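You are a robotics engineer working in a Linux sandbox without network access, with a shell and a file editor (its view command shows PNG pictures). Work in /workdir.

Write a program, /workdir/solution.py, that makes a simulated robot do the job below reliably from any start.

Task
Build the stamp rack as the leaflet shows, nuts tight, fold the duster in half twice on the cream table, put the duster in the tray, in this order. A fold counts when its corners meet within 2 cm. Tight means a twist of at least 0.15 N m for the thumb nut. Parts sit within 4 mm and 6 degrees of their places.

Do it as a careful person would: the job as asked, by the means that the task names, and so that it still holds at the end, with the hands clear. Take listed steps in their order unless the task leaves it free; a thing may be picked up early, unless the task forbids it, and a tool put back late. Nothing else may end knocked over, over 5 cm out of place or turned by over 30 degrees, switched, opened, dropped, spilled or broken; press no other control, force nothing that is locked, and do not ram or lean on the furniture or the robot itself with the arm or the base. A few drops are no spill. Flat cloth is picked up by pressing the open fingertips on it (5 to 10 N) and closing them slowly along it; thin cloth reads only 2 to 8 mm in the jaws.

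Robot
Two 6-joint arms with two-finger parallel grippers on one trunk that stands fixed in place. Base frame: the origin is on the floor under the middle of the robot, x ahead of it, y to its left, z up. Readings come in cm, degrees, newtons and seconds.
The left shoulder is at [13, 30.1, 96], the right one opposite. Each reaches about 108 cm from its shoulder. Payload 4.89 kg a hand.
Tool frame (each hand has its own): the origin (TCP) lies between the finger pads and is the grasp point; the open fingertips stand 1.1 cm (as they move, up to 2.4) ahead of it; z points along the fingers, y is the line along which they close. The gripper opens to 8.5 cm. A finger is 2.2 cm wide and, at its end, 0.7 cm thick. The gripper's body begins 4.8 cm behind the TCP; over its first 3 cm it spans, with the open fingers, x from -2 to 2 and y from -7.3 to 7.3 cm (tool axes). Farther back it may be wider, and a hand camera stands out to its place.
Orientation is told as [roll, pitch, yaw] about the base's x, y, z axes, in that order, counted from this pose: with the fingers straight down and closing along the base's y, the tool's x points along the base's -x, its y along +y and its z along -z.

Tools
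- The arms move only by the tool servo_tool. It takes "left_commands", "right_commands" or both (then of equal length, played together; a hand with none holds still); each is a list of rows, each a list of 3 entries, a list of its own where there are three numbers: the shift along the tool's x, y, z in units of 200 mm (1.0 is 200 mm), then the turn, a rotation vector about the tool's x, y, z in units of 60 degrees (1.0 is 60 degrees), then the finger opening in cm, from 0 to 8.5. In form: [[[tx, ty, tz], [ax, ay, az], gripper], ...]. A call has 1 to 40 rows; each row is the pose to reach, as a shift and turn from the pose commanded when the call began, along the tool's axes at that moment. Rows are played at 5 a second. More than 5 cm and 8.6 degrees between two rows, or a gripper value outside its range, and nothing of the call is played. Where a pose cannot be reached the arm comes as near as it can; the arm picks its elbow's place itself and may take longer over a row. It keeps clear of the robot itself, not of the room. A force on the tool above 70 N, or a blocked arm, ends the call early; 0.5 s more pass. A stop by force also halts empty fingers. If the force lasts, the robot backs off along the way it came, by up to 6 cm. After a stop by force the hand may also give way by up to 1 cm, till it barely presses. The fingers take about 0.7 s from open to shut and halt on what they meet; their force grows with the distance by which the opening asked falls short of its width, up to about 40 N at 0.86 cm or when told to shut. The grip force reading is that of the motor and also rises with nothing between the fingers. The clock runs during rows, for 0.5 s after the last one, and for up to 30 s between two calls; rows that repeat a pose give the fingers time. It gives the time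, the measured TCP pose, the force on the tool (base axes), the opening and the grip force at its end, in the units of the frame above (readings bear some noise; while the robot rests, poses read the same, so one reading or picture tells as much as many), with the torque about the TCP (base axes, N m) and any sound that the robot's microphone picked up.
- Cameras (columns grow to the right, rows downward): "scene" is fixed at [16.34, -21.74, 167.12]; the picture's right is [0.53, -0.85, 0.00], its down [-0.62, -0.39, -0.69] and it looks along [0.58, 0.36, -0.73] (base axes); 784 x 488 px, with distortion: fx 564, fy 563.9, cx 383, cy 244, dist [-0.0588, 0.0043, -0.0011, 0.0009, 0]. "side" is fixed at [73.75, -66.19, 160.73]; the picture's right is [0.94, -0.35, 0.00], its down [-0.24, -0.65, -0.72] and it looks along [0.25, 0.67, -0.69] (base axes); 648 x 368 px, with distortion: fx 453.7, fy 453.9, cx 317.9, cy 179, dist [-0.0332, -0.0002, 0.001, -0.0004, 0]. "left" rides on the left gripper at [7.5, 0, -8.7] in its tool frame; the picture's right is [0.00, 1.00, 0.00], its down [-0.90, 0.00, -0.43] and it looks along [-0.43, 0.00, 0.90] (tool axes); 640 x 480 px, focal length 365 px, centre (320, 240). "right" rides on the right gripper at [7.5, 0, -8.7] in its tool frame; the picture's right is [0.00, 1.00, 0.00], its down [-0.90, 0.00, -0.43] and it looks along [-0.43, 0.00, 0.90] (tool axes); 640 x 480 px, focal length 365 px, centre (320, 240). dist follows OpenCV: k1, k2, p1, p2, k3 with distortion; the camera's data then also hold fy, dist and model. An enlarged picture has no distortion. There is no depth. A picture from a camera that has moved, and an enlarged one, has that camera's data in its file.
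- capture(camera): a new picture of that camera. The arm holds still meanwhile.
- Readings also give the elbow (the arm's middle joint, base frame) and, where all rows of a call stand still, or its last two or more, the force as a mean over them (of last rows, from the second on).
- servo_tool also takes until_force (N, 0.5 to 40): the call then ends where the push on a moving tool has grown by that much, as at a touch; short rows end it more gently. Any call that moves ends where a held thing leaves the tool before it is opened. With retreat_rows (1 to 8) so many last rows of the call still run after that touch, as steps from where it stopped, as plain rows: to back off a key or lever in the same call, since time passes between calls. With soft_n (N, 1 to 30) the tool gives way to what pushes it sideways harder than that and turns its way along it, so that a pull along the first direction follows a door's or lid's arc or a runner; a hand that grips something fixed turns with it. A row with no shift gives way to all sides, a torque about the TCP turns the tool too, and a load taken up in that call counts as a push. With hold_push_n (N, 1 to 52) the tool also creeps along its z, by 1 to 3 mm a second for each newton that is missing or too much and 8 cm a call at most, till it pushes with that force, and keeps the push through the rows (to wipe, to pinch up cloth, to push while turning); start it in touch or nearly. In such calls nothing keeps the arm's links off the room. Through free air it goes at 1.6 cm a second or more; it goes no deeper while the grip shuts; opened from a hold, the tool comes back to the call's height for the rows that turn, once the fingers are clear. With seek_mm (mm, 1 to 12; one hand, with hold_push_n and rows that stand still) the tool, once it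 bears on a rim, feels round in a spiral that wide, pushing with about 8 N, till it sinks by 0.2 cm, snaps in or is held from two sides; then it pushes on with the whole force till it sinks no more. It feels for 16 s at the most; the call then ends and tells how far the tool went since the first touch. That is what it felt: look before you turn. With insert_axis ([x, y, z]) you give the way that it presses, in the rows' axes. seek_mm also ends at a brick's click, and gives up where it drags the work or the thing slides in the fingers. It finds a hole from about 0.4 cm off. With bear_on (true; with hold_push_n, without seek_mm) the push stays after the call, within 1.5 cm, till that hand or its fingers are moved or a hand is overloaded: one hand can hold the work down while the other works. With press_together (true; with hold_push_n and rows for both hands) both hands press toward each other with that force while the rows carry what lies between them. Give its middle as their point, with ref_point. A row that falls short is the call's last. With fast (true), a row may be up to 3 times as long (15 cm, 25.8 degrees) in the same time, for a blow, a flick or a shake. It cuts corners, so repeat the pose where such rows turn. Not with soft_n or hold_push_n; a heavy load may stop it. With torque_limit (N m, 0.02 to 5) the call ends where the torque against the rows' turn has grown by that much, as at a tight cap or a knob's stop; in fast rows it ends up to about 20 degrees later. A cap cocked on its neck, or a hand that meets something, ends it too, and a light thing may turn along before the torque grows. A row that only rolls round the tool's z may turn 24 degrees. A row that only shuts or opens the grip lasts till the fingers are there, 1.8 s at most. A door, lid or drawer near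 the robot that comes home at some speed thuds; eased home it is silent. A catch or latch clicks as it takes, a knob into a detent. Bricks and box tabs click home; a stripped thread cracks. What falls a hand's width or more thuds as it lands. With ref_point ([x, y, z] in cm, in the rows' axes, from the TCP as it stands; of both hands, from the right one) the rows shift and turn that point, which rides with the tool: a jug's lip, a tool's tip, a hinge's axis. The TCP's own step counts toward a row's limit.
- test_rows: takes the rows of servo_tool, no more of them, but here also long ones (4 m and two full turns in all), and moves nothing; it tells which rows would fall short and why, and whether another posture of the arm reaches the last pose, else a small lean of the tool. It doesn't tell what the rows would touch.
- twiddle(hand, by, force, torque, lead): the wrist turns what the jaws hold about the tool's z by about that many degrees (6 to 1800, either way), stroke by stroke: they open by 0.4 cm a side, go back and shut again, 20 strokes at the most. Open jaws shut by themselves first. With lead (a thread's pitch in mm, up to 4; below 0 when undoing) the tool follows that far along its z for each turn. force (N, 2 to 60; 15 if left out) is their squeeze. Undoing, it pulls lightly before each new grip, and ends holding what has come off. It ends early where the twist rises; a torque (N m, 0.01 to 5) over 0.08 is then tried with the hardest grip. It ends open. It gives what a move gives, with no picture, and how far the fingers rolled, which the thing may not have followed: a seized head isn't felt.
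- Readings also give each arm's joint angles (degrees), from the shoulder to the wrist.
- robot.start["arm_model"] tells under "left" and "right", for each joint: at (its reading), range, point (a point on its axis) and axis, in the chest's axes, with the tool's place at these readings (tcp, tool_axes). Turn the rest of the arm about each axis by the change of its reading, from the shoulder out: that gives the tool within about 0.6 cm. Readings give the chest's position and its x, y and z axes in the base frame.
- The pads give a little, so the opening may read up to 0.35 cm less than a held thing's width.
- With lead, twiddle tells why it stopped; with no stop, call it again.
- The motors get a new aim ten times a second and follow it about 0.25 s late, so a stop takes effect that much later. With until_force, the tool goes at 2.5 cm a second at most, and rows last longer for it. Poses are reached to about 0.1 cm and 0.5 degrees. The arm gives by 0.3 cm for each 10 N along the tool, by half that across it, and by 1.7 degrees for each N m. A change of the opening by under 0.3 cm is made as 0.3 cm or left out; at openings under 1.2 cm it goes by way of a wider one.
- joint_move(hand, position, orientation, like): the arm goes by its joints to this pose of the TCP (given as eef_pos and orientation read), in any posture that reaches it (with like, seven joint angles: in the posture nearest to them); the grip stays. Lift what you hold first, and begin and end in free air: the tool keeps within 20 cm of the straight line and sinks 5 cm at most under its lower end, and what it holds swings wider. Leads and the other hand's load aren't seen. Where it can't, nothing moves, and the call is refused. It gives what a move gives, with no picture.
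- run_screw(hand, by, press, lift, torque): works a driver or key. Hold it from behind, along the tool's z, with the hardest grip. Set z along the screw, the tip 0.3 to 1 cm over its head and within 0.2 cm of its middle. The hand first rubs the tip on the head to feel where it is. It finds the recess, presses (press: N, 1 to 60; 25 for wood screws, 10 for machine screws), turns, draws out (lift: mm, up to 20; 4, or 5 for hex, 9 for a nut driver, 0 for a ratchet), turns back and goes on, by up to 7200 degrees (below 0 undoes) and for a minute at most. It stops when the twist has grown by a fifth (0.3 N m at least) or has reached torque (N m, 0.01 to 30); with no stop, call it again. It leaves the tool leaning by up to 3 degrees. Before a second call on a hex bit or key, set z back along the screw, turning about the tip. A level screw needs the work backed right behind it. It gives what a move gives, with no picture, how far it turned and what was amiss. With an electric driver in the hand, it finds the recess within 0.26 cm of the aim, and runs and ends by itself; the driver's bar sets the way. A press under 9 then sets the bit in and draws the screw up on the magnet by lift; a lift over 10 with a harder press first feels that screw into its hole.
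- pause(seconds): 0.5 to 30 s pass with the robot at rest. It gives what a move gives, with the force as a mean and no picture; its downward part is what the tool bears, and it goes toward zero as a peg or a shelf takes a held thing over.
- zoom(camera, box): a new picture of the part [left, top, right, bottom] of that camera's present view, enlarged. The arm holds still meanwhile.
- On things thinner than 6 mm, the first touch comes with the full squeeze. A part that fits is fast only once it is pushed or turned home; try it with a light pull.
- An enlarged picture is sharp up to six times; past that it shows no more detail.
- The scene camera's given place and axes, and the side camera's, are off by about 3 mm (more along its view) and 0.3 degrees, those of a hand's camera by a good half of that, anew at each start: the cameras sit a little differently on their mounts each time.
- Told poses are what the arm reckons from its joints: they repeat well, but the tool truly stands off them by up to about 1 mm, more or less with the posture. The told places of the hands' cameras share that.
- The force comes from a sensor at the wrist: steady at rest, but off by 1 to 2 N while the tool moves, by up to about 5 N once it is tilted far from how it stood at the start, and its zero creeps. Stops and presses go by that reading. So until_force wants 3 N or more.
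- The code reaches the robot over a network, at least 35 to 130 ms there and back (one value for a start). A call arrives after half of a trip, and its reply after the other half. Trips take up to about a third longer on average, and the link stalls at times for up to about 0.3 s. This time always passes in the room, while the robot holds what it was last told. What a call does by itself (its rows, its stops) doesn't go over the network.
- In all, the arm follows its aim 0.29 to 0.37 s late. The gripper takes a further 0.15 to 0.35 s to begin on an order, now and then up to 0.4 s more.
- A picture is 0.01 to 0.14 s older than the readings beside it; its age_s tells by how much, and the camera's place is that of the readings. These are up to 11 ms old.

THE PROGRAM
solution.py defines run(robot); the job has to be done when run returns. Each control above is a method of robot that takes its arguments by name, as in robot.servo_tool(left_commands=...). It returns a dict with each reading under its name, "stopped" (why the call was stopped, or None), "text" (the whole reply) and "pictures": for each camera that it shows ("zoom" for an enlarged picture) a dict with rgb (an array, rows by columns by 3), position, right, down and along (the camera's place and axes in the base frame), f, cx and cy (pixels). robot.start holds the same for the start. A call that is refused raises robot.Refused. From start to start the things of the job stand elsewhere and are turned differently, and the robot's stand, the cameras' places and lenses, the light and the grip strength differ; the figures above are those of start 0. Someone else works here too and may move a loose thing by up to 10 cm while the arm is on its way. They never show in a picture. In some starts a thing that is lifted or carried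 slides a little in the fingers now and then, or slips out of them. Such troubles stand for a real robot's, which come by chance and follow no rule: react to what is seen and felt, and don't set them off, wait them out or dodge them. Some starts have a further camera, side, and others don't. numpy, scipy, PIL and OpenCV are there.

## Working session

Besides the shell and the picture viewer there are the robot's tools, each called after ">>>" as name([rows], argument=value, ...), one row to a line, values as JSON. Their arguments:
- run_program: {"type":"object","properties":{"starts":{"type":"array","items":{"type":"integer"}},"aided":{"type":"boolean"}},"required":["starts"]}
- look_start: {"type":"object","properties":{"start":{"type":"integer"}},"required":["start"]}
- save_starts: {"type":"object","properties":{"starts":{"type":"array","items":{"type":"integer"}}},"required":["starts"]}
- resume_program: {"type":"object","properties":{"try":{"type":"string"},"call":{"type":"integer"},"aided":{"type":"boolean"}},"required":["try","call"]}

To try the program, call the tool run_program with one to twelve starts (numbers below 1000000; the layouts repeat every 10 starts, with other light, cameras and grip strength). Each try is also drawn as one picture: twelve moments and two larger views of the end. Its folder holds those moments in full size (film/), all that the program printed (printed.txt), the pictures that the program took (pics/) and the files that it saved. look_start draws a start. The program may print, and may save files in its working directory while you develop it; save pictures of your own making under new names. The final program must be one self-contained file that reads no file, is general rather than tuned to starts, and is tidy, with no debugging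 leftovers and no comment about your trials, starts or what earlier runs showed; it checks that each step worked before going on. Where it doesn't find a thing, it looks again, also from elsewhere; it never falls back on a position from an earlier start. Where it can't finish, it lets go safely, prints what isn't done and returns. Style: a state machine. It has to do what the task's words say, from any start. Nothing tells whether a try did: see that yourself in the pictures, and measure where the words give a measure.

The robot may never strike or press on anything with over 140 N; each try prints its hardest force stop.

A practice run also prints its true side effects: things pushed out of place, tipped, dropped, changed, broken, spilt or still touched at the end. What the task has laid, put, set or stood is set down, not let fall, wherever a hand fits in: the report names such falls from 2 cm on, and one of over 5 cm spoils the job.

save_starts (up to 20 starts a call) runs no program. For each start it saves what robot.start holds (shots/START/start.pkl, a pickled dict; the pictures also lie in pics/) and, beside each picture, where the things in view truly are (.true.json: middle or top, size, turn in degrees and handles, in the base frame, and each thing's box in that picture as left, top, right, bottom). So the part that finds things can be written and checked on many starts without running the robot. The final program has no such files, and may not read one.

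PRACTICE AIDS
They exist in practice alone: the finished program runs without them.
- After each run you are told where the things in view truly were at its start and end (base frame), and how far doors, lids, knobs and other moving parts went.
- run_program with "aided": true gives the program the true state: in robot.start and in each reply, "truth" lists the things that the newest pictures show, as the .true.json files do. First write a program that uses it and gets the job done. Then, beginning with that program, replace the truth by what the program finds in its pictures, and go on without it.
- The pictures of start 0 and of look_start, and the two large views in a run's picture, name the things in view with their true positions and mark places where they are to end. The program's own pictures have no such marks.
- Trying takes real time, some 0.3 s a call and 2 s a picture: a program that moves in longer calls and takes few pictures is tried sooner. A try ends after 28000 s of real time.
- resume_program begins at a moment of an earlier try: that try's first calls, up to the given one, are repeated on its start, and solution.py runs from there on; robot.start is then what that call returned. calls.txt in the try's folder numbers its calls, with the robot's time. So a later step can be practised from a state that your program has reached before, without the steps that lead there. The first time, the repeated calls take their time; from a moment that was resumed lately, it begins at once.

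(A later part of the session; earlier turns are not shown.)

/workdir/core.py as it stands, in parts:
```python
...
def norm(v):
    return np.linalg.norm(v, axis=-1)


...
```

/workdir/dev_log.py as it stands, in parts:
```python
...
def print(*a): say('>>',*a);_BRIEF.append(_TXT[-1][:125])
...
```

View /workdir/tmp/ends074.png

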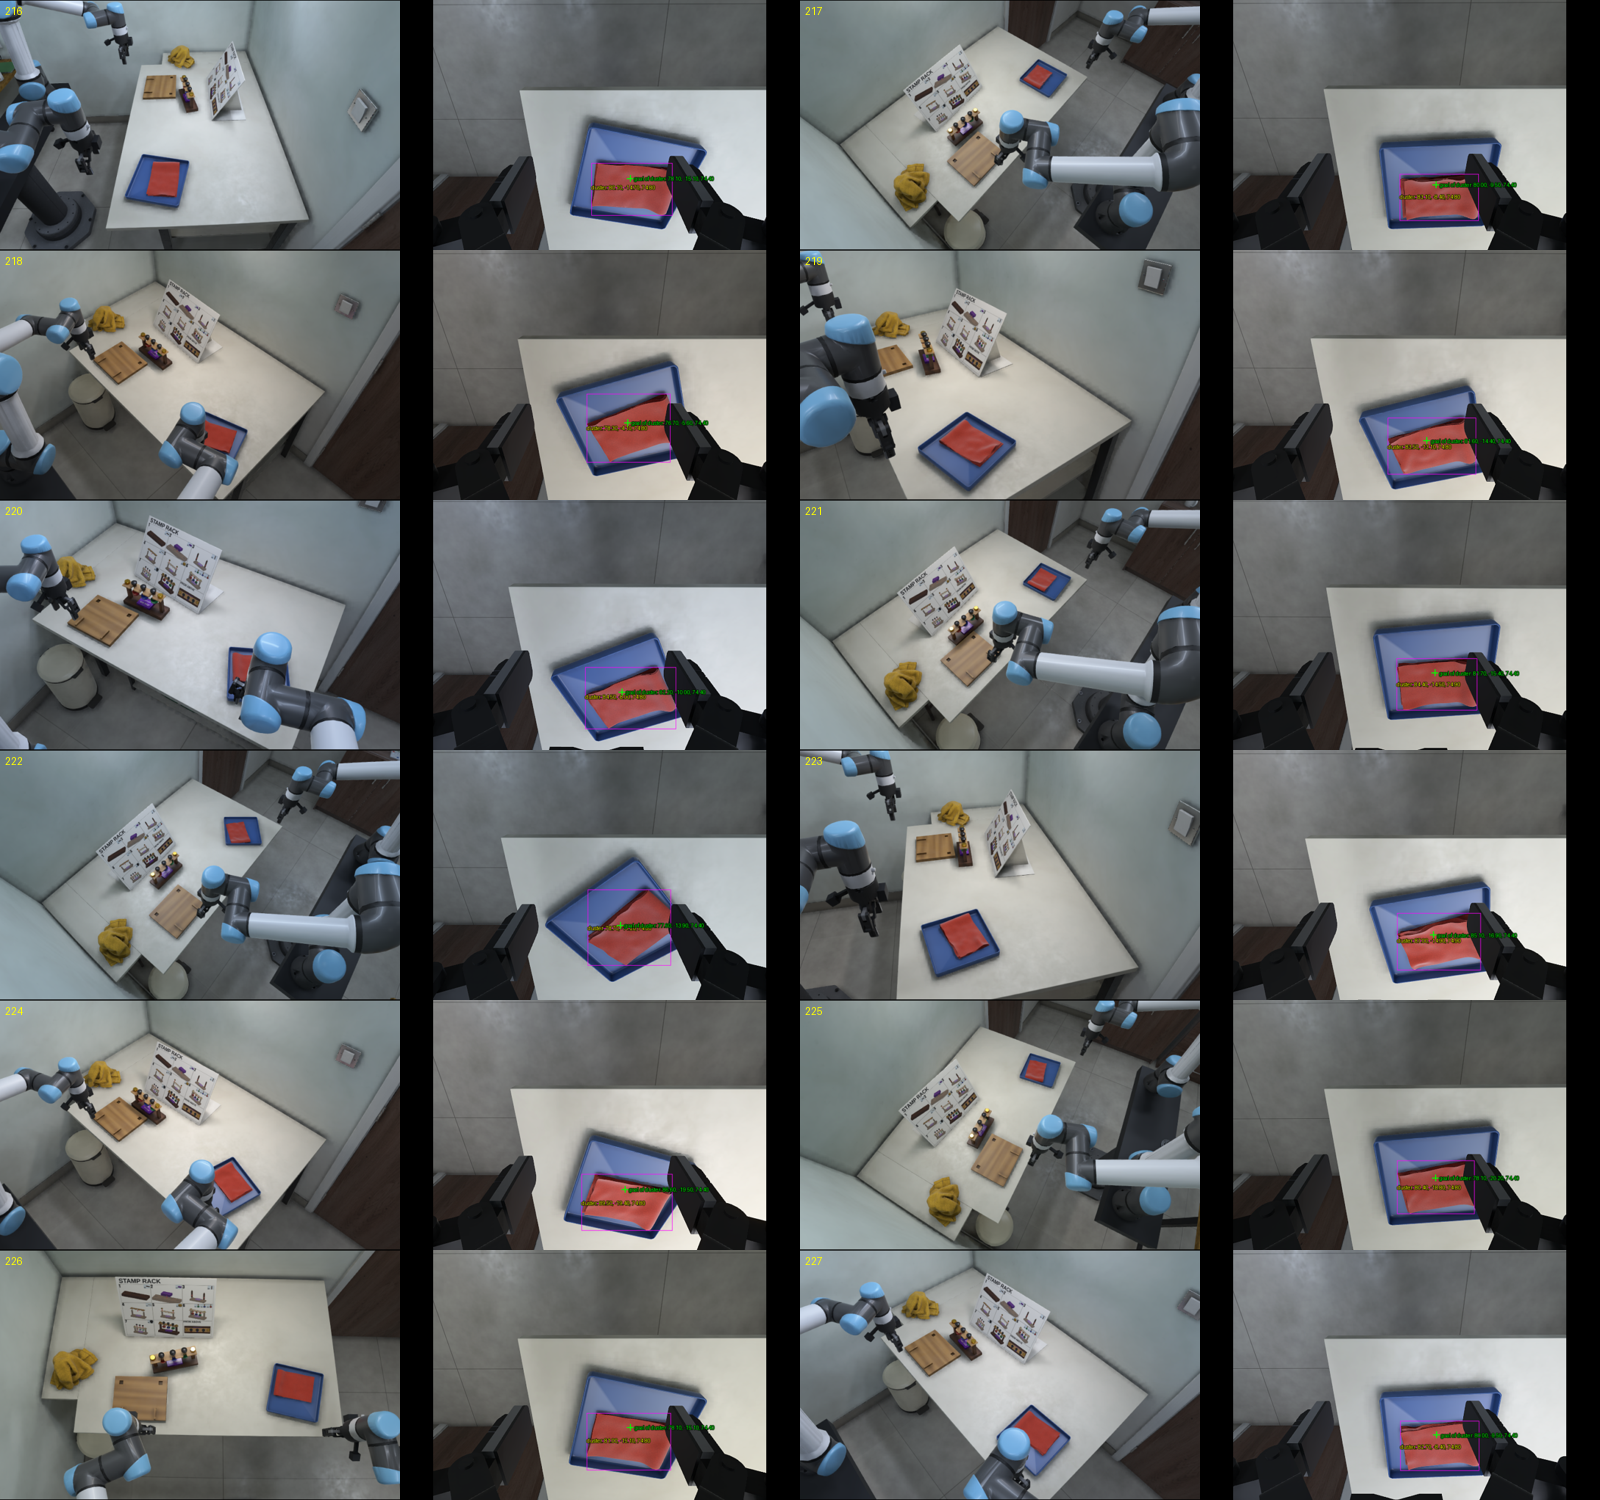

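>>> run_program(starts=[228,229,230,231,232,233,234,235,236,237,238,239])

```text
start 228: the program ran to its end; ended at 1624 s after 817 calls; force stops 0; side effects: none; picture: runs/075_start228/film.png
truly, at the start (base frame, cm): stamp rack base middle [94.6, 53.1, 75.1], turned -90.0 degrees; small ink pad middle [90.1, 70.1, 74.8], turned -88.0 degrees; rack post middle [81.5, 74.0, 80.0], turned -90.0 degrees; rack post middle [81.5, 56.0, 80.0], turned -90.0 degrees; slotted bar middle [67.5, 65.0, 76.9], turned -90.0 degrees; round stamp middle [80.5, 65.0, 78.5], turned -90.0 degrees; round stamp middle [76.0, 50.6, 76.9], turned -86.0 degrees; round stamp middle [80.5, 69.6, 78.5], turned -90.0 degrees; thumb nut middle [91.9, 79.8, 74.7], turned -64.0 degrees; thumb nut middle [60.9, 66.4, 74.7], turned 48.0 degrees; stamp knob middle [68.1, 79.3, 75.1], turned 76.0 degrees; stamp knob middle [74.0, 65.0, 76.7], turned 90.0 degrees; stamp knob middle [84.4, 82.6, 75.1], turned -4.0 degrees; duster middle [78.7, 22.1, 76.0], its own corners [[72.4, 17.9, 74.1], [71.4, 27.4, 75.8], [83.4, 24.0, 74.1], [86.2, 13.7, 74.1]], 31% lying open; cream table top [98.5, 34.0, 74.0], turned -90.0 degrees; duster tray top [76.2, -5.1, 74.4], turned -70.0 degrees
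truly, at the end (base frame, cm): stamp rack base middle [91.3, 54.0, 75.1], turned -90.0 degrees; small ink pad middle [91.3, 54.0, 76.4], turned -90.0 degrees; rack post middle [91.3, 62.8, 80.2], turned -92.0 degrees; rack post middle [91.4, 45.2, 80.2], turned -92.0 degrees; slotted bar middle [91.1, 54.0, 84.7], turned -90.0 degrees; round stamp middle [91.3, 58.9, 83.2], turned -87.0 degrees; round stamp middle [91.3, 53.9, 83.2], turned -87.0 degrees; round stamp middle [91.4, 49.0, 83.2], turned -88.0 degrees; thumb nut middle [91.3, 62.8, 85.7], turned -124.0 degrees; thumb nut middle [91.4, 45.2, 85.7], turned 3.0 degrees; stamp knob middle [91.3, 53.9, 86.4], turned 76.0 degrees; stamp knob middle [91.3, 58.9, 86.4], turned 149.0 degrees; stamp knob middle [91.4, 49.0, 86.4], turned -107.0 degrees; duster middle [78.7, -3.0, 75.2], its own corners [[77.0, -12.6, 75.0], [76.8, -12.9, 74.9], [77.5, -13.6, 74.9], [76.5, -12.2, 75.0]], 25% lying open; cream table top [98.5, 34.0, 74.0], turned -90.0 degrees; duster tray top [76.3, -5.3, 74.4], turned -70.0 degrees
fold_once: the folded duster is out of shape (35.7 by 12.5 cm)
The job is done.

start 229: the program ran to its end; ended at 1745 s after 862 calls; force stops 0; side effects: none; picture: runs/075_start229/film.png
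truly, at the start (base frame, cm): stamp rack base middle [93.0, 42.6, 75.1], turned -104.0 degrees; small ink pad middle [90.2, 64.2, 74.8], turned -74.0 degrees; rack post middle [81.5, 64.0, 80.0], turned -90.0 degrees; rack post middle [81.5, 46.0, 80.0], turned -90.0 degrees; slotted bar middle [67.5, 55.0, 76.9], turned -90.0 degrees; round stamp middle [80.5, 55.0, 78.5], turned -90.0 degrees; round stamp middle [74.0, 39.4, 76.9], turned 53.0 degrees; round stamp middle [80.5, 59.6, 78.5], turned -90.0 degrees; thumb nut middle [77.6, 65.6, 76.3], turned 49.0 degrees; thumb nut middle [88.7, 73.3, 74.7], turned 46.0 degrees; stamp knob middle [81.2, 37.2, 75.1], turned 55.0 degrees; stamp knob middle [74.0, 55.0, 76.7], turned 90.0 degrees; stamp knob middle [99.5, 67.4, 75.1], turned -52.0 degrees; duster middle [86.3, 14.2, 75.4], its own corners [[81.3, 7.6, 74.1], [78.2, 16.0, 76.4], [91.8, 19.6, 74.1], [96.5, 11.1, 74.1]], 32% lying open; cream table top [98.5, 24.0, 74.0], turned -90.0 degrees; duster tray top [81.6, -14.4, 74.4], turned -73.0 degrees
truly, at the end (base frame, cm): stamp rack base middle [92.7, 42.7, 75.1], turned -104.0 degrees; small ink pad middle [92.7, 42.7, 76.4], turned -104.0 degrees; rack post middle [94.8, 51.3, 80.2], turned -106.0 degrees; rack post middle [90.6, 34.2, 80.2], turned -106.0 degrees; slotted bar middle [92.5, 42.8, 84.7], turned -104.0 degrees; round stamp middle [93.9, 47.6, 83.2], turned -101.0 degrees; round stamp middle [92.8, 42.7, 83.2], turned -101.0 degrees; round stamp middle [91.5, 37.8, 83.2], turned -101.0 degrees; thumb nut middle [94.8, 51.3, 85.7], turned 37.0 degrees; thumb nut middle [90.6, 34.2, 85.7], turned -47.0 degrees; stamp knob middle [93.9, 47.6, 86.4], turned 132.0 degrees; stamp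 knob middle [92.8, 42.7, 86.4], turned 151.0 degrees; stamp knob middle [91.5, 37.8, 86.4], turned -6.0 degrees; duster middle [82.7, -12.5, 74.8], its own corners [[81.4, -22.6, 75.2], [81.5, -22.8, 75.0], [81.8, -22.9, 74.5], [81.5, -22.0, 76.1]], 27% lying open; cream table top [98.5, 24.0, 74.0], turned -90.0 degrees; duster tray top [81.6, -14.4, 74.4], turned -73.0 degrees
The job is done.

start 230: the program ran to its end; ended at 893 s after 487 calls; force stops 0; side effects: none; picture: runs/075_start230/film.png
truly, at the start (base frame, cm): stamp rack base middle [90.7, 48.0, 75.1], turned -90.0 degrees; small ink pad middle [90.5, 68.0, 74.8], turned -90.0 degrees; rack post middle [81.5, 69.0, 80.0], turned -90.0 degrees; rack post middle [81.5, 51.0, 80.0], turned -90.0 degrees; slotted bar middle [67.5, 60.0, 76.9], turned -90.0 degrees; round stamp middle [80.5, 60.0, 78.5], turned -90.0 degrees; round stamp middle [73.7, 43.9, 76.9], turned -76.0 degrees; round stamp middle [80.5, 64.6, 78.5], turned -90.0 degrees; thumb nut middle [62.2, 51.2, 74.7], turned -169.0 degrees; stamp knob middle [87.6, 62.7, 75.1], turned -34.0 degrees; stamp knob middle [74.0, 60.0, 76.7], turned 90.0 degrees; stamp knob middle [76.1, 52.8, 76.7], turned -120.0 degrees; duster middle [82.4, 24.0, 75.9], its own corners [[76.5, 17.2, 74.1], [73.1, 26.1, 75.0], [86.7, 27.1, 74.1], [90.4, 15.4, 74.1]], 32% lying open; cream table top [98.5, 29.0, 74.0], turned -90.0 degrees; duster tray top [82.2, -10.0, 74.4], turned -65.0 degrees; stamp parts board middle [74.5, 60.0, 75.3], turned -90.0 degrees
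truly, at the end (base frame, cm): stamp rack base middle [90.4, 48.1, 75.1], turned -90.0 degrees; small ink pad middle [90.4, 48.2, 76.4], turned -90.0 degrees; rack post middle [90.4, 56.9, 80.2], turned -92.0 degrees; rack post middle [90.4, 39.3, 80.2], turned -92.0 degrees; slotted bar middle [90.2, 48.2, 84.7], turned -89.0 degrees; round stamp middle [90.4, 53.2, 83.2], turned -86.0 degrees; round stamp middle [90.5, 48.2, 83.2], turned -88.0 degrees; round stamp middle [90.5, 43.1, 83.2], turned -86.0 degrees; thumb nut middle [90.4, 56.9, 85.7], turned 151.0 degrees; thumb nut middle [90.4, 39.3, 85.7], turned 175.0 degrees; stamp knob middle [90.5, 43.1, 86.4], turned 87.0 degrees; stamp knob middle [90.4, 53.2, 86.4], turned 151.0 degrees; stamp knob middle [90.5, 48.2, 86.4], turned -44.0 degrees; duster middle [84.5, -8.2, 74.8], its own corners [[82.9, -18.1, 74.8], [82.7, -18.2, 74.6], [83.0, -17.9, 74.5], [82.6, -18.3, 75.4]], 27% lying open; cream table top [98.5, 29.0, 74.0], turned -90.0 degrees; duster tray top [82.2, -10.0, 74.4], turned -65.0 degrees
The job is done.

start 231: the program ran to its end; ended at 1409 s after 738 calls; force stops 0; side effects: none; picture: runs/075_start231/film.png
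truly, at the start (base frame, cm): stamp rack base middle [95.4, 47.2, 75.1], turned -90.0 degrees; small ink pad middle [97.6, 66.0, 74.8], turned -70.0 degrees; rack post middle [86.5, 64.0, 80.0], turned -90.0 degrees; rack post middle [86.5, 46.0, 80.0], turned -90.0 degrees; slotted bar middle [72.5, 55.0, 76.9], turned -90.0 degrees; round stamp middle [85.5, 55.0, 78.5], turned -90.0 degrees; round stamp middle [78.8, 63.8, 78.5], turned 44.0 degrees; round stamp middle [85.5, 59.6, 78.5], turned -90.0 degrees; thumb nut middle [74.1, 39.8, 74.7], turned 69.0 degrees; thumb nut middle [85.4, 39.1, 74.7], turned -43.0 degrees; stamp knob middle [97.0, 71.3, 75.1], turned 21.0 degrees; stamp knob middle [79.0, 55.0, 76.7], turned 90.0 degrees; stamp knob middle [65.2, 52.0, 75.1], turned -142.0 degrees; duster middle [83.2, 11.2, 75.8], its own corners [[77.2, 2.1, 74.1], [75.4, 13.2, 75.9], [88.6, 15.6, 74.1], [93.4, 7.1, 74.4]], 29% lying open; cream table top [103.5, 24.0, 74.0], turned -90.0 degrees; duster tray top [81.7, -15.4, 74.4], turned -84.0 degrees
truly, at the end (base frame, cm): stamp rack base middle [93.8, 44.6, 75.1], turned -89.0 degrees; small ink pad middle [93.8, 44.5, 76.4], turned -89.0 degrees; rack post middle [93.6, 53.4, 80.2], turned -91.0 degrees; rack post middle [93.9, 35.8, 80.2], turned -91.0 degrees; slotted bar middle [93.5, 44.6, 84.7], turned -89.0 degrees; round stamp middle [93.6, 49.5, 83.2], turned -89.0 degrees; round stamp middle [93.6, 44.6, 83.2], turned -91.0 degrees; round stamp middle [93.9, 39.6, 83.2], turned -85.0 degrees; thumb nut middle [93.9, 35.8, 85.7], turned -24.0 degrees; thumb nut middle [93.6, 53.4, 85.7], turned -59.0 degrees; stamp knob middle [93.9, 39.6, 86.4], turned 97.0 degrees; stamp knob middle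 [93.6, 44.6, 86.4], turned -10.0 degrees; stamp knob middle [93.6, 49.5, 86.4], turned -81.0 degrees; duster middle [83.4, -14.3, 74.8], its own corners [[80.3, -23.8, 74.8], [79.6, -23.9, 74.7], [79.8, -23.6, 74.5], [80.1, -23.6, 76.3]], 26% lying open; cream table top [103.5, 24.0, 74.0], turned -90.0 degrees; duster tray top [81.7, -15.4, 74.4], turned -84.0 degrees
place_base: the left hand stopped on its way (stopped in row 2 (left hand): the held thing left the tool; the commanded pose is now the measured one)
regroup: the base slipped out of the fingers
assemble: the left hand stopped on its way (stopped in row 2 (left hand): the held thing left the tool; the commanded pose is now the measured one)
regroup: the pad slipped out of the fingers
assemble: the knob slipped out of the fingers
assemble: the fingers did not get the knob squarely
fold_once: the folded duster is out of shape (36.8 by 12.5 cm)
The job is done.

start 232: the program ran to its end; ended at 994 s after 548 calls; force stops 0; side effects: none; picture: runs/075_start232/film.png
truly, at the start (base frame, cm): stamp rack base middle [94.9, 41.6, 75.1], turned -91.0 degrees; small ink pad middle [89.6, 62.4, 74.8], turned -101.0 degrees; rack post middle [81.5, 64.0, 80.0], turned -90.0 degrees; rack post middle [81.5, 46.0, 80.0], turned -90.0 degrees; slotted bar middle [67.5, 55.0, 76.9], turned -90.0 degrees; round stamp middle [80.5, 55.0, 78.5], turned -90.0 degrees; round stamp middle [86.8, 53.0, 75.4], turned -180.0 degrees; round stamp middle [80.5, 59.6, 78.5], turned -90.0 degrees; thumb nut middle [71.3, 68.7, 75.2], turned 179.0 degrees; thumb nut middle [88.4, 72.0, 74.7], turned -73.0 degrees; stamp knob middle [76.8, 43.4, 76.7], turned 3.0 degrees; stamp knob middle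 [74.0, 55.0, 76.7], turned 90.0 degrees; stamp knob middle [60.2, 53.9, 75.1], turned 81.0 degrees; duster middle [86.0, 9.7, 76.0], its own corners [[78.9, 2.6, 74.1], [79.4, 14.1, 76.5], [92.1, 12.5, 74.1], [92.6, 1.4, 74.2]], 29% lying open; cream table top [98.5, 24.0, 74.0], turned -90.0 degrees; duster tray top [77.7, -13.9, 74.4], turned -51.0 degrees
truly, at the end (base frame, cm): stamp rack base middle [94.6, 41.9, 75.1], turned -90.0 degrees; small ink pad middle [94.6, 41.9, 76.4], turned -90.0 degrees; rack post middle [94.7, 50.7, 80.2], turned -92.0 degrees; rack post middle [94.6, 33.1, 80.2], turned -92.0 degrees; slotted bar middle [94.5, 41.9, 84.7], turned -90.0 degrees; round stamp middle [94.7, 46.9, 83.2], turned -87.0 degrees; round stamp middle [94.8, 41.9, 83.2], turned -94.0 degrees; round stamp middle [94.8, 36.8, 83.2], turned -86.0 degrees; thumb nut middle [94.7, 50.7, 85.7], turned 136.0 degrees; thumb nut middle [94.7, 33.1, 85.7], turned -120.0 degrees; stamp knob middle [94.7, 46.9, 86.4], turned 78.0 degrees; stamp knob middle [94.8, 36.8, 86.4], turned 165.0 degrees; stamp knob middle [94.8, 41.9, 86.4], turned 141.0 degrees; duster middle [78.9, -11.1, 74.9], its own corners [[80.1, -21.3, 74.6], [80.3, -21.0, 74.9], [80.9, -21.2, 75.0], [79.8, -21.1, 74.5]], 27% lying open; cream table top [98.5, 24.0, 74.0], turned -90.0 degrees; duster tray top [77.7, -13.9, 74.4], turned -51.0 degrees
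assemble: the fingers did not get the nut squarely
The job is done.

start 233: the program ran to its end; ended at 1076 s after 593 calls; force stops 0; side effects: none; picture: runs/075_start233/film.png
truly, at the start (base frame, cm): stamp rack base middle [98.6, 39.3, 75.1], turned -97.0 degrees; small ink pad middle [95.9, 57.0, 74.8], turned -95.0 degrees; rack post middle [86.5, 59.0, 80.0], turned -90.0 degrees; rack post middle [86.5, 41.0, 80.0], turned -90.0 degrees; slotted bar middle [72.5, 50.0, 76.9], turned -90.0 degrees; round stamp middle [85.5, 50.0, 78.5], turned -90.0 degrees; round stamp middle [75.9, 35.8, 76.9], turned -66.0 degrees; round stamp middle [85.5, 54.6, 78.5], turned -90.0 degrees; thumb nut middle [88.6, 34.5, 74.7], turned 10.0 degrees; thumb nut middle [79.2, 63.9, 75.2], turned -6.0 degrees; stamp knob middle [82.5, 31.0, 75.1], turned 129.0 degrees; stamp knob middle [79.0, 50.0, 76.7], turned 90.0 degrees; stamp knob middle [94.5, 63.5, 75.1], turned 15.0 degrees; duster middle [92.5, 12.8, 75.7], its own corners [[87.4, 2.7, 74.1], [84.5, 14.2, 76.2], [95.0, 18.3, 74.1], [104.7, 8.1, 74.5]], 36% lying open; cream table top [103.5, 19.0, 74.0], turned -90.0 degrees; duster tray top [85.1, -16.9, 74.4], turned -79.0 degrees
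truly, at the end (base frame, cm): stamp rack base middle [94.0, 39.1, 75.1], turned -93.0 degrees; small ink pad middle [94.0, 39.1, 76.4], turned -93.0 degrees; rack post middle [94.4, 47.9, 80.2], turned -95.0 degrees; rack post middle [93.5, 30.4, 80.2], turned -95.0 degrees; slotted bar middle [93.7, 39.2, 84.7], turned -93.0 degrees; round stamp middle [94.2, 44.1, 83.2], turned -91.0 degrees; round stamp middle [93.9, 39.1, 83.2], turned -96.0 degrees; round stamp middle [93.7, 34.1, 83.2], turned -90.0 degrees; thumb nut middle [93.5, 30.4, 85.7], turned -41.0 degrees; thumb nut middle [94.4, 47.9, 85.7], turned -75.0 degrees; stamp knob middle [93.9, 39.1, 86.4], turned -144.0 degrees; stamp knob middle [94.2, 44.1, 86.4], turned 163.0 degrees; stamp knob middle [93.7, 34.1, 86.4], turned 73.0 degrees; duster middle [88.0, -15.3, 74.8], its own corners [[85.4, -24.9, 74.8], [84.3, -24.9, 74.8], [84.6, -24.9, 74.5], [85.0, -24.9, 75.2]], 27% lying open; cream table top [103.5, 19.0, 74.0], turned -90.0 degrees; duster tray top [85.1, -16.9, 74.4], turned -79.0 degrees
place_base: the fingers did not get the nut squarely
assemble: the nut slipped out of the fingers
The job is done.

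start 234: the program ran to its end; ended at 2735 s after 1319 calls; force stops 0; side effects: none; picture: runs/075_start234/film.png
truly, at the start (base frame, cm): stamp rack base middle [95.8, 41.4, 75.1], turned -93.0 degrees; small ink pad middle [98.2, 61.9, 74.8], turned -83.0 degrees; rack post middle [86.5, 59.0, 80.0], turned -90.0 degrees; rack post middle [86.5, 41.0, 80.0], turned -90.0 degrees; slotted bar middle [72.5, 50.0, 76.9], turned -90.0 degrees; round stamp middle [85.5, 50.0, 78.5], turned -90.0 degrees; round stamp middle [99.4, 65.4, 76.4], turned 156.0 degrees; round stamp middle [85.5, 54.6, 78.5], turned -90.0 degrees; thumb nut middle [82.4, 41.0, 76.3], turned 107.0 degrees; thumb nut middle [64.9, 44.5, 74.7], turned -92.0 degrees; stamp knob middle [87.4, 36.5, 75.1], turned -120.0 degrees; stamp knob middle [79.0, 50.0, 76.7], turned 90.0 degrees; stamp knob middle [72.8, 29.5, 75.2], turned -137.0 degrees; duster middle [86.4, 9.7, 75.6], its own corners [[81.6, 0.6, 74.1], [77.9, 10.7, 74.1], [91.4, 14.9, 74.1], [97.9, 7.7, 74.4]], 33% lying open; cream table top [103.5, 19.0, 74.0], turned -90.0 degrees; duster tray top [86.6, -19.5, 74.4], turned -107.0 degrees
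truly, at the end (base frame, cm): stamp rack base middle [93.7, 41.7, 75.1], turned -90.0 degrees; small ink pad middle [93.7, 41.7, 76.4], turned 90.0 degrees; rack post middle [93.6, 50.5, 80.2], turned -92.0 degrees; rack post middle [93.7, 32.9, 80.2], turned -91.0 degrees; slotted bar middle [93.4, 41.7, 84.7], turned -89.0 degrees; round stamp middle [93.6, 46.8, 83.2], turned -87.0 degrees; round stamp middle [93.7, 41.7, 83.2], turned -87.0 degrees; round stamp middle [93.7, 36.6, 83.2], turned -87.0 degrees; thumb nut middle [93.6, 50.5, 85.7], turned 77.0 degrees; thumb nut middle [93.7, 32.9, 85.7], turned -124.0 degrees; stamp knob middle [93.6, 46.8, 86.4], turned 60.0 degrees; stamp knob middle [93.7, 41.7, 86.4], turned 166.0 degrees; stamp knob middle [93.7, 36.6, 86.4], turned 65.0 degrees; duster middle [90.0, -19.5, 74.8], its own corners [[82.8, -26.2, 75.5], [82.0, -26.2, 75.1], [82.0, -26.1, 74.6], [83.0, -26.3, 75.6]], 27% lying open; cream table top [103.5, 19.0, 74.0], turned -90.0 degrees; duster tray top [86.6, -19.5, 74.4], turned -107.0 degrees
assemble: the post does not go into the base
spread: the duster is not in the fingers
fold_twice: a corner of the folded duster stands off the others
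fold_once: the folded duster is out of shape (36.5 by 12.9 cm)
catch_corner: the duster does not hang by a corner
catch_corner: the duster does not hang by a corner
The job is done.

start 235: the program ran to its end; ended at 1024 s after 559 calls; force stops 0; side effects: none; picture: runs/075_start235/film.png
truly, at the start (base frame, cm): stamp rack base middle [91.3, 39.4, 75.1], turned -89.0 degrees; small ink pad middle [92.0, 58.9, 74.8], turned -76.0 degrees; rack post middle [81.5, 59.0, 80.0], turned -90.0 degrees; rack post middle [81.5, 41.0, 80.0], turned -90.0 degrees; slotted bar middle [67.5, 50.0, 76.9], turned -90.0 degrees; round stamp middle [80.5, 50.0, 78.5], turned -90.0 degrees; round stamp middle [85.2, 36.6, 75.6], turned -54.0 degrees; round stamp middle [80.5, 54.6, 78.5], turned -90.0 degrees; thumb nut middle [73.3, 64.3, 74.7], turned 36.0 degrees; thumb nut middle [95.7, 61.8, 74.7], turned -127.0 degrees; stamp knob middle [74.6, 31.4, 75.1], turned 179.0 degrees; stamp knob middle [74.0, 50.0, 76.7], turned 90.0 degrees; stamp knob middle [90.6, 52.9, 75.1], turned 164.0 degrees; duster middle [81.3, 7.0, 75.7], its own corners [[70.6, 1.3, 74.1], [73.6, 13.3, 75.0], [87.1, 8.0, 74.1], [81.7, -0.1, 76.6]], 34% lying open; cream table top [98.5, 19.0, 74.0], turned -90.0 degrees; duster tray top [78.1, -20.2, 74.4], turned -84.0 degrees
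truly, at the end (base frame, cm): stamp rack base middle [91.1, 39.6, 75.1], turned -88.0 degrees; small ink pad middle [91.1, 39.6, 76.4], turned -88.0 degrees; rack post middle [90.9, 48.3, 80.2], turned -91.0 degrees; rack post middle [91.4, 30.8, 80.2], turned -90.0 degrees; slotted bar middle [90.9, 39.5, 84.7], turned -88.0 degrees; round stamp middle [91.0, 44.5, 83.2], turned -85.0 degrees; round stamp middle [91.1, 39.5, 83.2], turned -86.0 degrees; round stamp middle [91.3, 34.5, 83.2], turned -86.0 degrees; thumb nut middle [91.4, 30.8, 85.7], turned -70.0 degrees; thumb nut middle [90.9, 48.3, 85.7], turned -155.0 degrees; stamp knob middle [91.0, 44.5, 86.4], turned -89.0 degrees; stamp knob middle [91.1, 39.5, 86.4], turned 167.0 degrees; stamp knob middle [91.3, 34.5, 86.4], turned -173.0 degrees; duster middle [80.4, -18.9, 74.8], its own corners [[76.4, -27.8, 74.5], [76.0, -28.1, 75.2], [76.4, -28.3, 74.8], [76.1, -28.2, 74.6]], 26% lying open; cream table top [98.5, 19.0, 74.0], turned -90.0 degrees; duster tray top [78.1, -20.2, 74.4], turned -84.0 degrees
assemble: the hand cannot get at the blue stamp
The job is done.

start 236: the program ran to its end; ended at 1404 s after 701 calls; force stops 0; side effects: none; picture: runs/075_start236/film.png
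truly, at the start (base frame, cm): stamp rack base middle [92.4, 40.3, 75.1], turned -77.0 degrees; small ink pad middle [91.9, 64.5, 74.8], turned -65.0 degrees; rack post middle [81.5, 64.0, 80.0], turned -90.0 degrees; rack post middle [81.5, 46.0, 80.0], turned -90.0 degrees; slotted bar middle [67.5, 55.0, 76.9], turned -90.0 degrees; round stamp middle [80.5, 55.0, 78.5], turned -90.0 degrees; round stamp middle [69.5, 72.3, 76.9], turned 36.0 degrees; round stamp middle [80.5, 59.6, 78.5], turned -90.0 degrees; thumb nut middle [75.0, 64.5, 76.3], turned 90.0 degrees; thumb nut middle [77.7, 35.4, 74.7], turned -25.0 degrees; stamp knob middle [76.5, 72.7, 75.1], turned 9.0 degrees; stamp knob middle [74.0, 55.0, 76.7], turned 90.0 degrees; stamp knob middle [90.6, 69.9, 75.2], turned -154.0 degrees; duster middle [83.9, 16.7, 75.8], its own corners [[79.1, 6.0, 74.1], [74.8, 15.0, 74.7], [89.9, 22.7, 74.1], [93.0, 15.7, 74.1]], 31% lying open; cream table top [98.5, 24.0, 74.0], turned -90.0 degrees; duster tray top [78.1, -15.1, 74.4], turned -103.0 degrees
truly, at the end (base frame, cm): stamp rack base middle [91.9, 40.3, 75.1], turned -77.0 degrees; small ink pad middle [91.9, 40.4, 76.4], turned -77.0 degrees; rack post middle [90.0, 48.9, 80.2], turned -80.0 degrees; rack post middle [93.9, 31.8, 80.2], turned -79.0 degrees; slotted bar middle [91.7, 40.3, 84.7], turned -77.0 degrees; round stamp middle [90.8, 45.3, 83.2], turned -74.0 degrees; round stamp middle [91.9, 40.3, 83.2], turned -74.0 degrees; round stamp middle [93.0, 35.5, 83.2], turned -73.0 degrees; thumb nut middle [90.0, 48.9, 85.7], turned 68.0 degrees; thumb nut middle [93.9, 31.8, 85.7], turned -29.0 degrees; stamp knob middle [90.8, 45.3, 86.4], turned -98.0 degrees; stamp knob middle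 [91.9, 40.3, 86.4], turned -2.0 degrees; stamp knob middle [93.0, 35.5, 86.4], turned -81.0 degrees; duster middle [80.7, -14.4, 74.9], its own corners [[73.6, -21.9, 74.5], [73.7, -21.0, 75.4], [74.4, -21.9, 75.2], [73.4, -21.6, 75.6]], 26% lying open; cream table top [98.5, 24.0, 74.0], turned -90.0 degrees; duster tray top [78.1, -15.1, 74.4], turned -103.0 degrees
fold_once: the folded duster is out of shape (37.0 by 12.6 cm)
catch_corner: the hand stopped on its way (fell short)
The job is done.

start 237: the program ran to its end; ended at 1461 s after 729 calls; force stops 0; side effects: none; picture: runs/075_start237/film.png
truly, at the start (base frame, cm): stamp rack base middle [91.1, 51.8, 75.1], turned -93.0 degrees; small ink pad middle [90.8, 69.1, 74.8], turned -94.0 degrees; rack post middle [81.5, 69.0, 80.0], turned -90.0 degrees; rack post middle [81.5, 51.0, 80.0], turned -90.0 degrees; slotted bar middle [67.5, 60.0, 76.9], turned -90.0 degrees; round stamp middle [80.5, 60.0, 78.5], turned -90.0 degrees; round stamp middle [61.3, 59.9, 76.9], turned 66.0 degrees; round stamp middle [80.5, 64.6, 78.5], turned -90.0 degrees; thumb nut middle [93.1, 76.1, 74.7], turned 141.0 degrees; thumb nut middle [82.5, 54.9, 76.3], turned 74.0 degrees; stamp knob middle [78.8, 43.3, 75.1], turned 36.0 degrees; stamp knob middle [74.0, 60.0, 76.7], turned 90.0 degrees; stamp knob middle [77.8, 77.2, 75.1], turned -104.0 degrees; duster middle [85.2, 24.9, 75.8], its own corners [[79.4, 17.8, 74.1], [76.5, 26.5, 74.6], [91.5, 30.0, 74.1], [90.5, 14.0, 74.1]], 33% lying open; cream table top [98.5, 29.0, 74.0], turned -90.0 degrees; duster tray top [80.0, -9.5, 74.4], turned -87.0 degrees
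truly, at the end (base frame, cm): stamp rack base middle [90.7, 52.0, 75.1], turned -93.0 degrees; small ink pad middle [90.7, 52.0, 76.4], turned -93.0 degrees; rack post middle [91.2, 60.8, 80.2], turned -96.0 degrees; rack post middle [90.2, 43.2, 80.2], turned -95.0 degrees; slotted bar middle [90.5, 52.1, 84.7], turned -93.0 degrees; round stamp middle [90.8, 57.0, 83.2], turned -90.0 degrees; round stamp middle [90.7, 52.0, 83.2], turned -88.0 degrees; round stamp middle [90.4, 47.0, 83.2], turned -90.0 degrees; thumb nut middle [91.2, 60.8, 85.7], turned 88.0 degrees; thumb nut middle [90.2, 43.2, 85.7], turned 88.0 degrees; stamp knob middle [90.8, 57.0, 86.4], turned 108.0 degrees; stamp knob middle [90.7, 52.0, 86.4], turned 147.0 degrees; stamp knob middle [90.4, 47.0, 86.4], turned -47.0 degrees; duster middle [82.6, -8.6, 74.8], its own corners [[77.6, -17.1, 74.5], [77.6, -17.4, 75.8], [78.4, -17.6, 75.1], [77.4, -17.4, 74.5]], 26% lying open; cream table top [98.5, 29.0, 74.0], turned -90.0 degrees; duster tray top [80.0, -9.5, 74.4], turned -87.0 degrees
fold_twice: the folded duster is out of shape (17.6 by 13.4 cm)
The job is done.

start 238: the program ran to its end; ended at 1025 s after 545 calls; force stops 0; side effects: none; picture: runs/075_start238/film.png
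truly, at the start (base frame, cm): stamp rack base middle [94.6, 53.1, 75.1], turned -90.0 degrees; small ink pad middle [90.1, 70.1, 74.8], turned -88.0 degrees; rack post middle [81.5, 74.0, 80.0], turned -90.0 degrees; rack post middle [81.5, 56.0, 80.0], turned -90.0 degrees; slotted bar middle [67.5, 65.0, 76.9], turned -90.0 degrees; round stamp middle [80.5, 65.0, 78.5], turned -90.0 degrees; round stamp middle [76.0, 50.6, 76.9], turned -86.0 degrees; round stamp middle [80.5, 69.6, 78.5], turned -90.0 degrees; thumb nut middle [91.9, 79.8, 74.7], turned -64.0 degrees; thumb nut middle [60.9, 66.4, 74.7], turned 48.0 degrees; stamp knob middle [68.1, 79.3, 75.1], turned 76.0 degrees; stamp knob middle [74.0, 65.0, 76.7], turned 90.0 degrees; stamp knob middle [84.4, 82.6, 75.1], turned -4.0 degrees; duster middle [78.7, 22.1, 76.0], its own corners [[72.4, 17.9, 74.1], [71.4, 27.4, 75.8], [83.4, 24.0, 74.1], [86.2, 13.7, 74.1]], 31% lying open; cream table top [98.5, 34.0, 74.0], turned -90.0 degrees; duster tray top [76.2, -5.1, 74.4], turned -70.0 degrees
truly, at the end (base frame, cm): stamp rack base middle [91.2, 53.7, 75.1], turned -89.0 degrees; small ink pad middle [91.2, 53.7, 76.4], turned -89.0 degrees; rack post middle [91.0, 62.4, 80.2], turned -91.0 degrees; rack post middle [91.4, 44.9, 80.2], turned -90.0 degrees; slotted bar middle [91.0, 53.7, 84.7], turned -88.0 degrees; round stamp middle [91.2, 58.7, 83.2], turned -86.0 degrees; round stamp middle [91.3, 53.7, 83.2], turned -85.0 degrees; round stamp middle [91.5, 48.7, 83.2], turned -85.0 degrees; thumb nut middle [91.0, 62.4, 85.7], turned -123.0 degrees; thumb nut middle [91.5, 44.9, 85.7], turned -1.0 degrees; stamp knob middle [91.3, 53.7, 86.4], turned 77.0 degrees; stamp knob middle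 [91.2, 58.7, 86.4], turned 150.0 degrees; stamp knob middle [91.5, 48.7, 86.4], turned -101.0 degrees; duster middle [78.2, -3.3, 74.8], its own corners [[76.8, -13.6, 74.5], [76.3, -12.9, 75.3], [76.8, -13.2, 74.8], [76.6, -13.7, 74.7]], 27% lying open; cream table top [98.5, 34.0, 74.0], turned -90.0 degrees; duster tray top [76.2, -5.1, 74.4], turned -70.0 degrees
The job is done.

start 239: the program ran to its end; ended at 1033 s after 536 calls; force stops 0; side effects: none; picture: runs/075_start239/film.png
truly, at the start (base frame, cm): stamp rack base middle [93.0, 42.6, 75.1], turned -104.0 degrees; small ink pad middle [90.2, 64.2, 74.8], turned -74.0 degrees; rack post middle [81.5, 64.0, 80.0], turned -90.0 degrees; rack post middle [81.5, 46.0, 80.0], turned -90.0 degrees; slotted bar middle [67.5, 55.0, 76.9], turned -90.0 degrees; round stamp middle [80.5, 55.0, 78.5], turned -90.0 degrees; round stamp middle [74.0, 39.4, 76.9], turned 53.0 degrees; round stamp middle [80.5, 59.6, 78.5], turned -90.0 degrees; thumb nut middle [77.6, 65.6, 76.3], turned 49.0 degrees; thumb nut middle [88.7, 73.3, 74.7], turned 46.0 degrees; stamp knob middle [81.2, 37.2, 75.1], turned 55.0 degrees; stamp knob middle [74.0, 55.0, 76.7], turned 90.0 degrees; stamp knob middle [99.5, 67.4, 75.1], turned -52.0 degrees; duster middle [86.3, 14.2, 75.4], its own corners [[81.3, 7.6, 74.1], [78.2, 16.0, 76.4], [91.8, 19.6, 74.1], [96.5, 11.1, 74.1]], 32% lying open; cream table top [98.5, 24.0, 74.0], turned -90.0 degrees; duster tray top [81.6, -14.4, 74.4], turned -73.0 degrees
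truly, at the end (base frame, cm): stamp rack base middle [92.7, 42.9, 75.1], turned -103.0 degrees; small ink pad middle [92.7, 42.9, 76.4], turned -103.0 degrees; rack post middle [94.7, 51.5, 80.2], turned -106.0 degrees; rack post middle [90.7, 34.4, 80.2], turned -105.0 degrees; slotted bar middle [92.5, 43.0, 84.7], turned -103.0 degrees; round stamp middle [93.8, 47.8, 83.2], turned -99.0 degrees; round stamp middle [92.6, 43.0, 83.2], turned -100.0 degrees; round stamp middle [91.6, 38.1, 83.2], turned -101.0 degrees; thumb nut middle [94.7, 51.5, 85.7], turned 32.0 degrees; thumb nut middle [90.7, 34.4, 85.7], turned -46.0 degrees; stamp knob middle [93.8, 47.8, 86.4], turned 133.0 degrees; stamp knob middle [92.6, 43.0, 86.4], turned 152.0 degrees; stamp knob middle [91.6, 38.1, 86.4], turned -5.0 degrees; duster middle [83.8, -12.7, 74.8], its own corners [[81.4, -22.8, 74.5], [79.7, -21.7, 75.2], [80.6, -22.2, 74.8], [80.9, -22.8, 74.5]], 28% lying open; cream table top [98.5, 24.0, 74.0], turned -90.0 degrees; duster tray top [81.6, -14.4, 74.4], turned -73.0 degrees
The job is done.
```

```bash
cd /workdir && python3 - <<'E'
import numpy as np, itertools
C={228:[[77.0, -12.6, 75.0], [76.8, -12.9, 74.9], [77.5, -13.6, 74.9], [76.5, -12.2, 75.0]],
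229:[[81.4, -22.6, 75.2], [81.5, -22.8, 75.0], [81.8, -22.9, 74.5], [81.5, -22.0, 76.1]],
230:[[82.9, -18.1, 74.8], [82.7, -18.2, 74.6], [83.0, -17.9, 74.5], [82.6, -18.3, 75.4]],
231:[[80.3, -23.8, 74.8], [79.6, -23.9, 74.7], [79.8, -23.6, 74.5], [80.1, -23.6, 76.3]],
232:[[80.1, -21.3, 74.6], [80.3, -21.0, 74.9], [80.9, -21.2, 75.0], [79.8, -21.1, 74.5]],
233:[[85.4, -24.9, 74.8], [84.3, -24.9, 74.8], [84.6, -24.9, 74.5], [85.0, -24.9, 75.2]],
234:[[82.8, -26.2, 75.5], [82.0, -26.2, 75.1], [82.0, -26.1, 74.6], [83.0, -26.3, 75.6]],
235:[[76.4, -27.8, 74.5], [76.0, -28.1, 75.2], [76.4, -28.3, 74.8], [76.1, -28.2, 74.6]],
236:[[73.6, -21.9, 74.5], [73.7, -21.0, 75.4], [74.4, -21.9, 75.2], [73.4, -21.6, 75.6]],
237:[[77.6, -17.1, 74.5], [77.6, -17.4, 75.8], [78.4, -17.6, 75.1], [77.4, -17.4, 74.5]],
238:[[76.8, -13.6, 74.5], [76.3, -12.9, 75.3], [76.8, -13.2, 74.8], [76.6, -13.7, 74.7]],
239:[[81.4, -22.8, 74.5], [79.7, -21.7, 75.2], [80.6, -22.2, 74.8], [80.9, -22.8, 74.5]]}
for k,c in C.items():
    c=np.array(c); print(k, [round(float(np.linalg.norm(a-b)),2) for a,b in itertools.combinations(c,2)])
import glob
from PIL import Image, ImageDraw
W=Image.new('RGB',(1600,1500))
for i,s in enumerate(range(228,240)):
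    im=Image.open(sorted(glob.glob(f'runs/075_start{s}/film/*.png'))[-1]).convert('RGB').resize((400,250))
    f=Image.open(f'runs/075_start{s}/film.png').convert('RGB').crop((640,600,1280,1000)).resize((400,250))
    ImageDraw.Draw(im).text((5,5),str(s),fill='yellow')
    W.paste(im,((i%2)*800,(i//2)*250)); W.paste(f,((i%2)*800+400,(i//2)*250))
W.save('tmp/ends075.png')
E
ls runs/075_start239/pics | grep png | tail -8
```

```text
228 [0.37, 1.12, 0.64, 0.99, 0.77, 1.72]
229 [0.3, 0.86, 1.09, 0.59, 1.36, 1.86]
230 [0.3, 0.37, 0.7, 0.44, 0.81, 1.06]
231 [0.71, 0.62, 1.53, 0.41, 1.7, 1.82]
232 [0.47, 0.9, 0.37, 0.64, 0.65, 1.21]
233 [1.1, 0.85, 0.57, 0.42, 0.81, 0.81]
234 [0.89, 1.21, 0.24, 0.51, 1.12, 1.43]
235 [0.86, 0.58, 0.51, 0.6, 0.62, 0.37]
236 [1.28, 1.06, 1.16, 1.16, 0.7, 1.12]
237 [1.33, 1.12, 0.36, 1.08, 1.32, 1.18]
238 [1.17, 0.5, 0.3, 0.77, 1.04, 0.55]
239 [2.14, 1.04, 0.5, 1.1, 1.77, 0.73]
542_left.png
543_right.png
558_right.png
572_left.png
574_left.png
577_right.png
584_right.png
589_right.png
```

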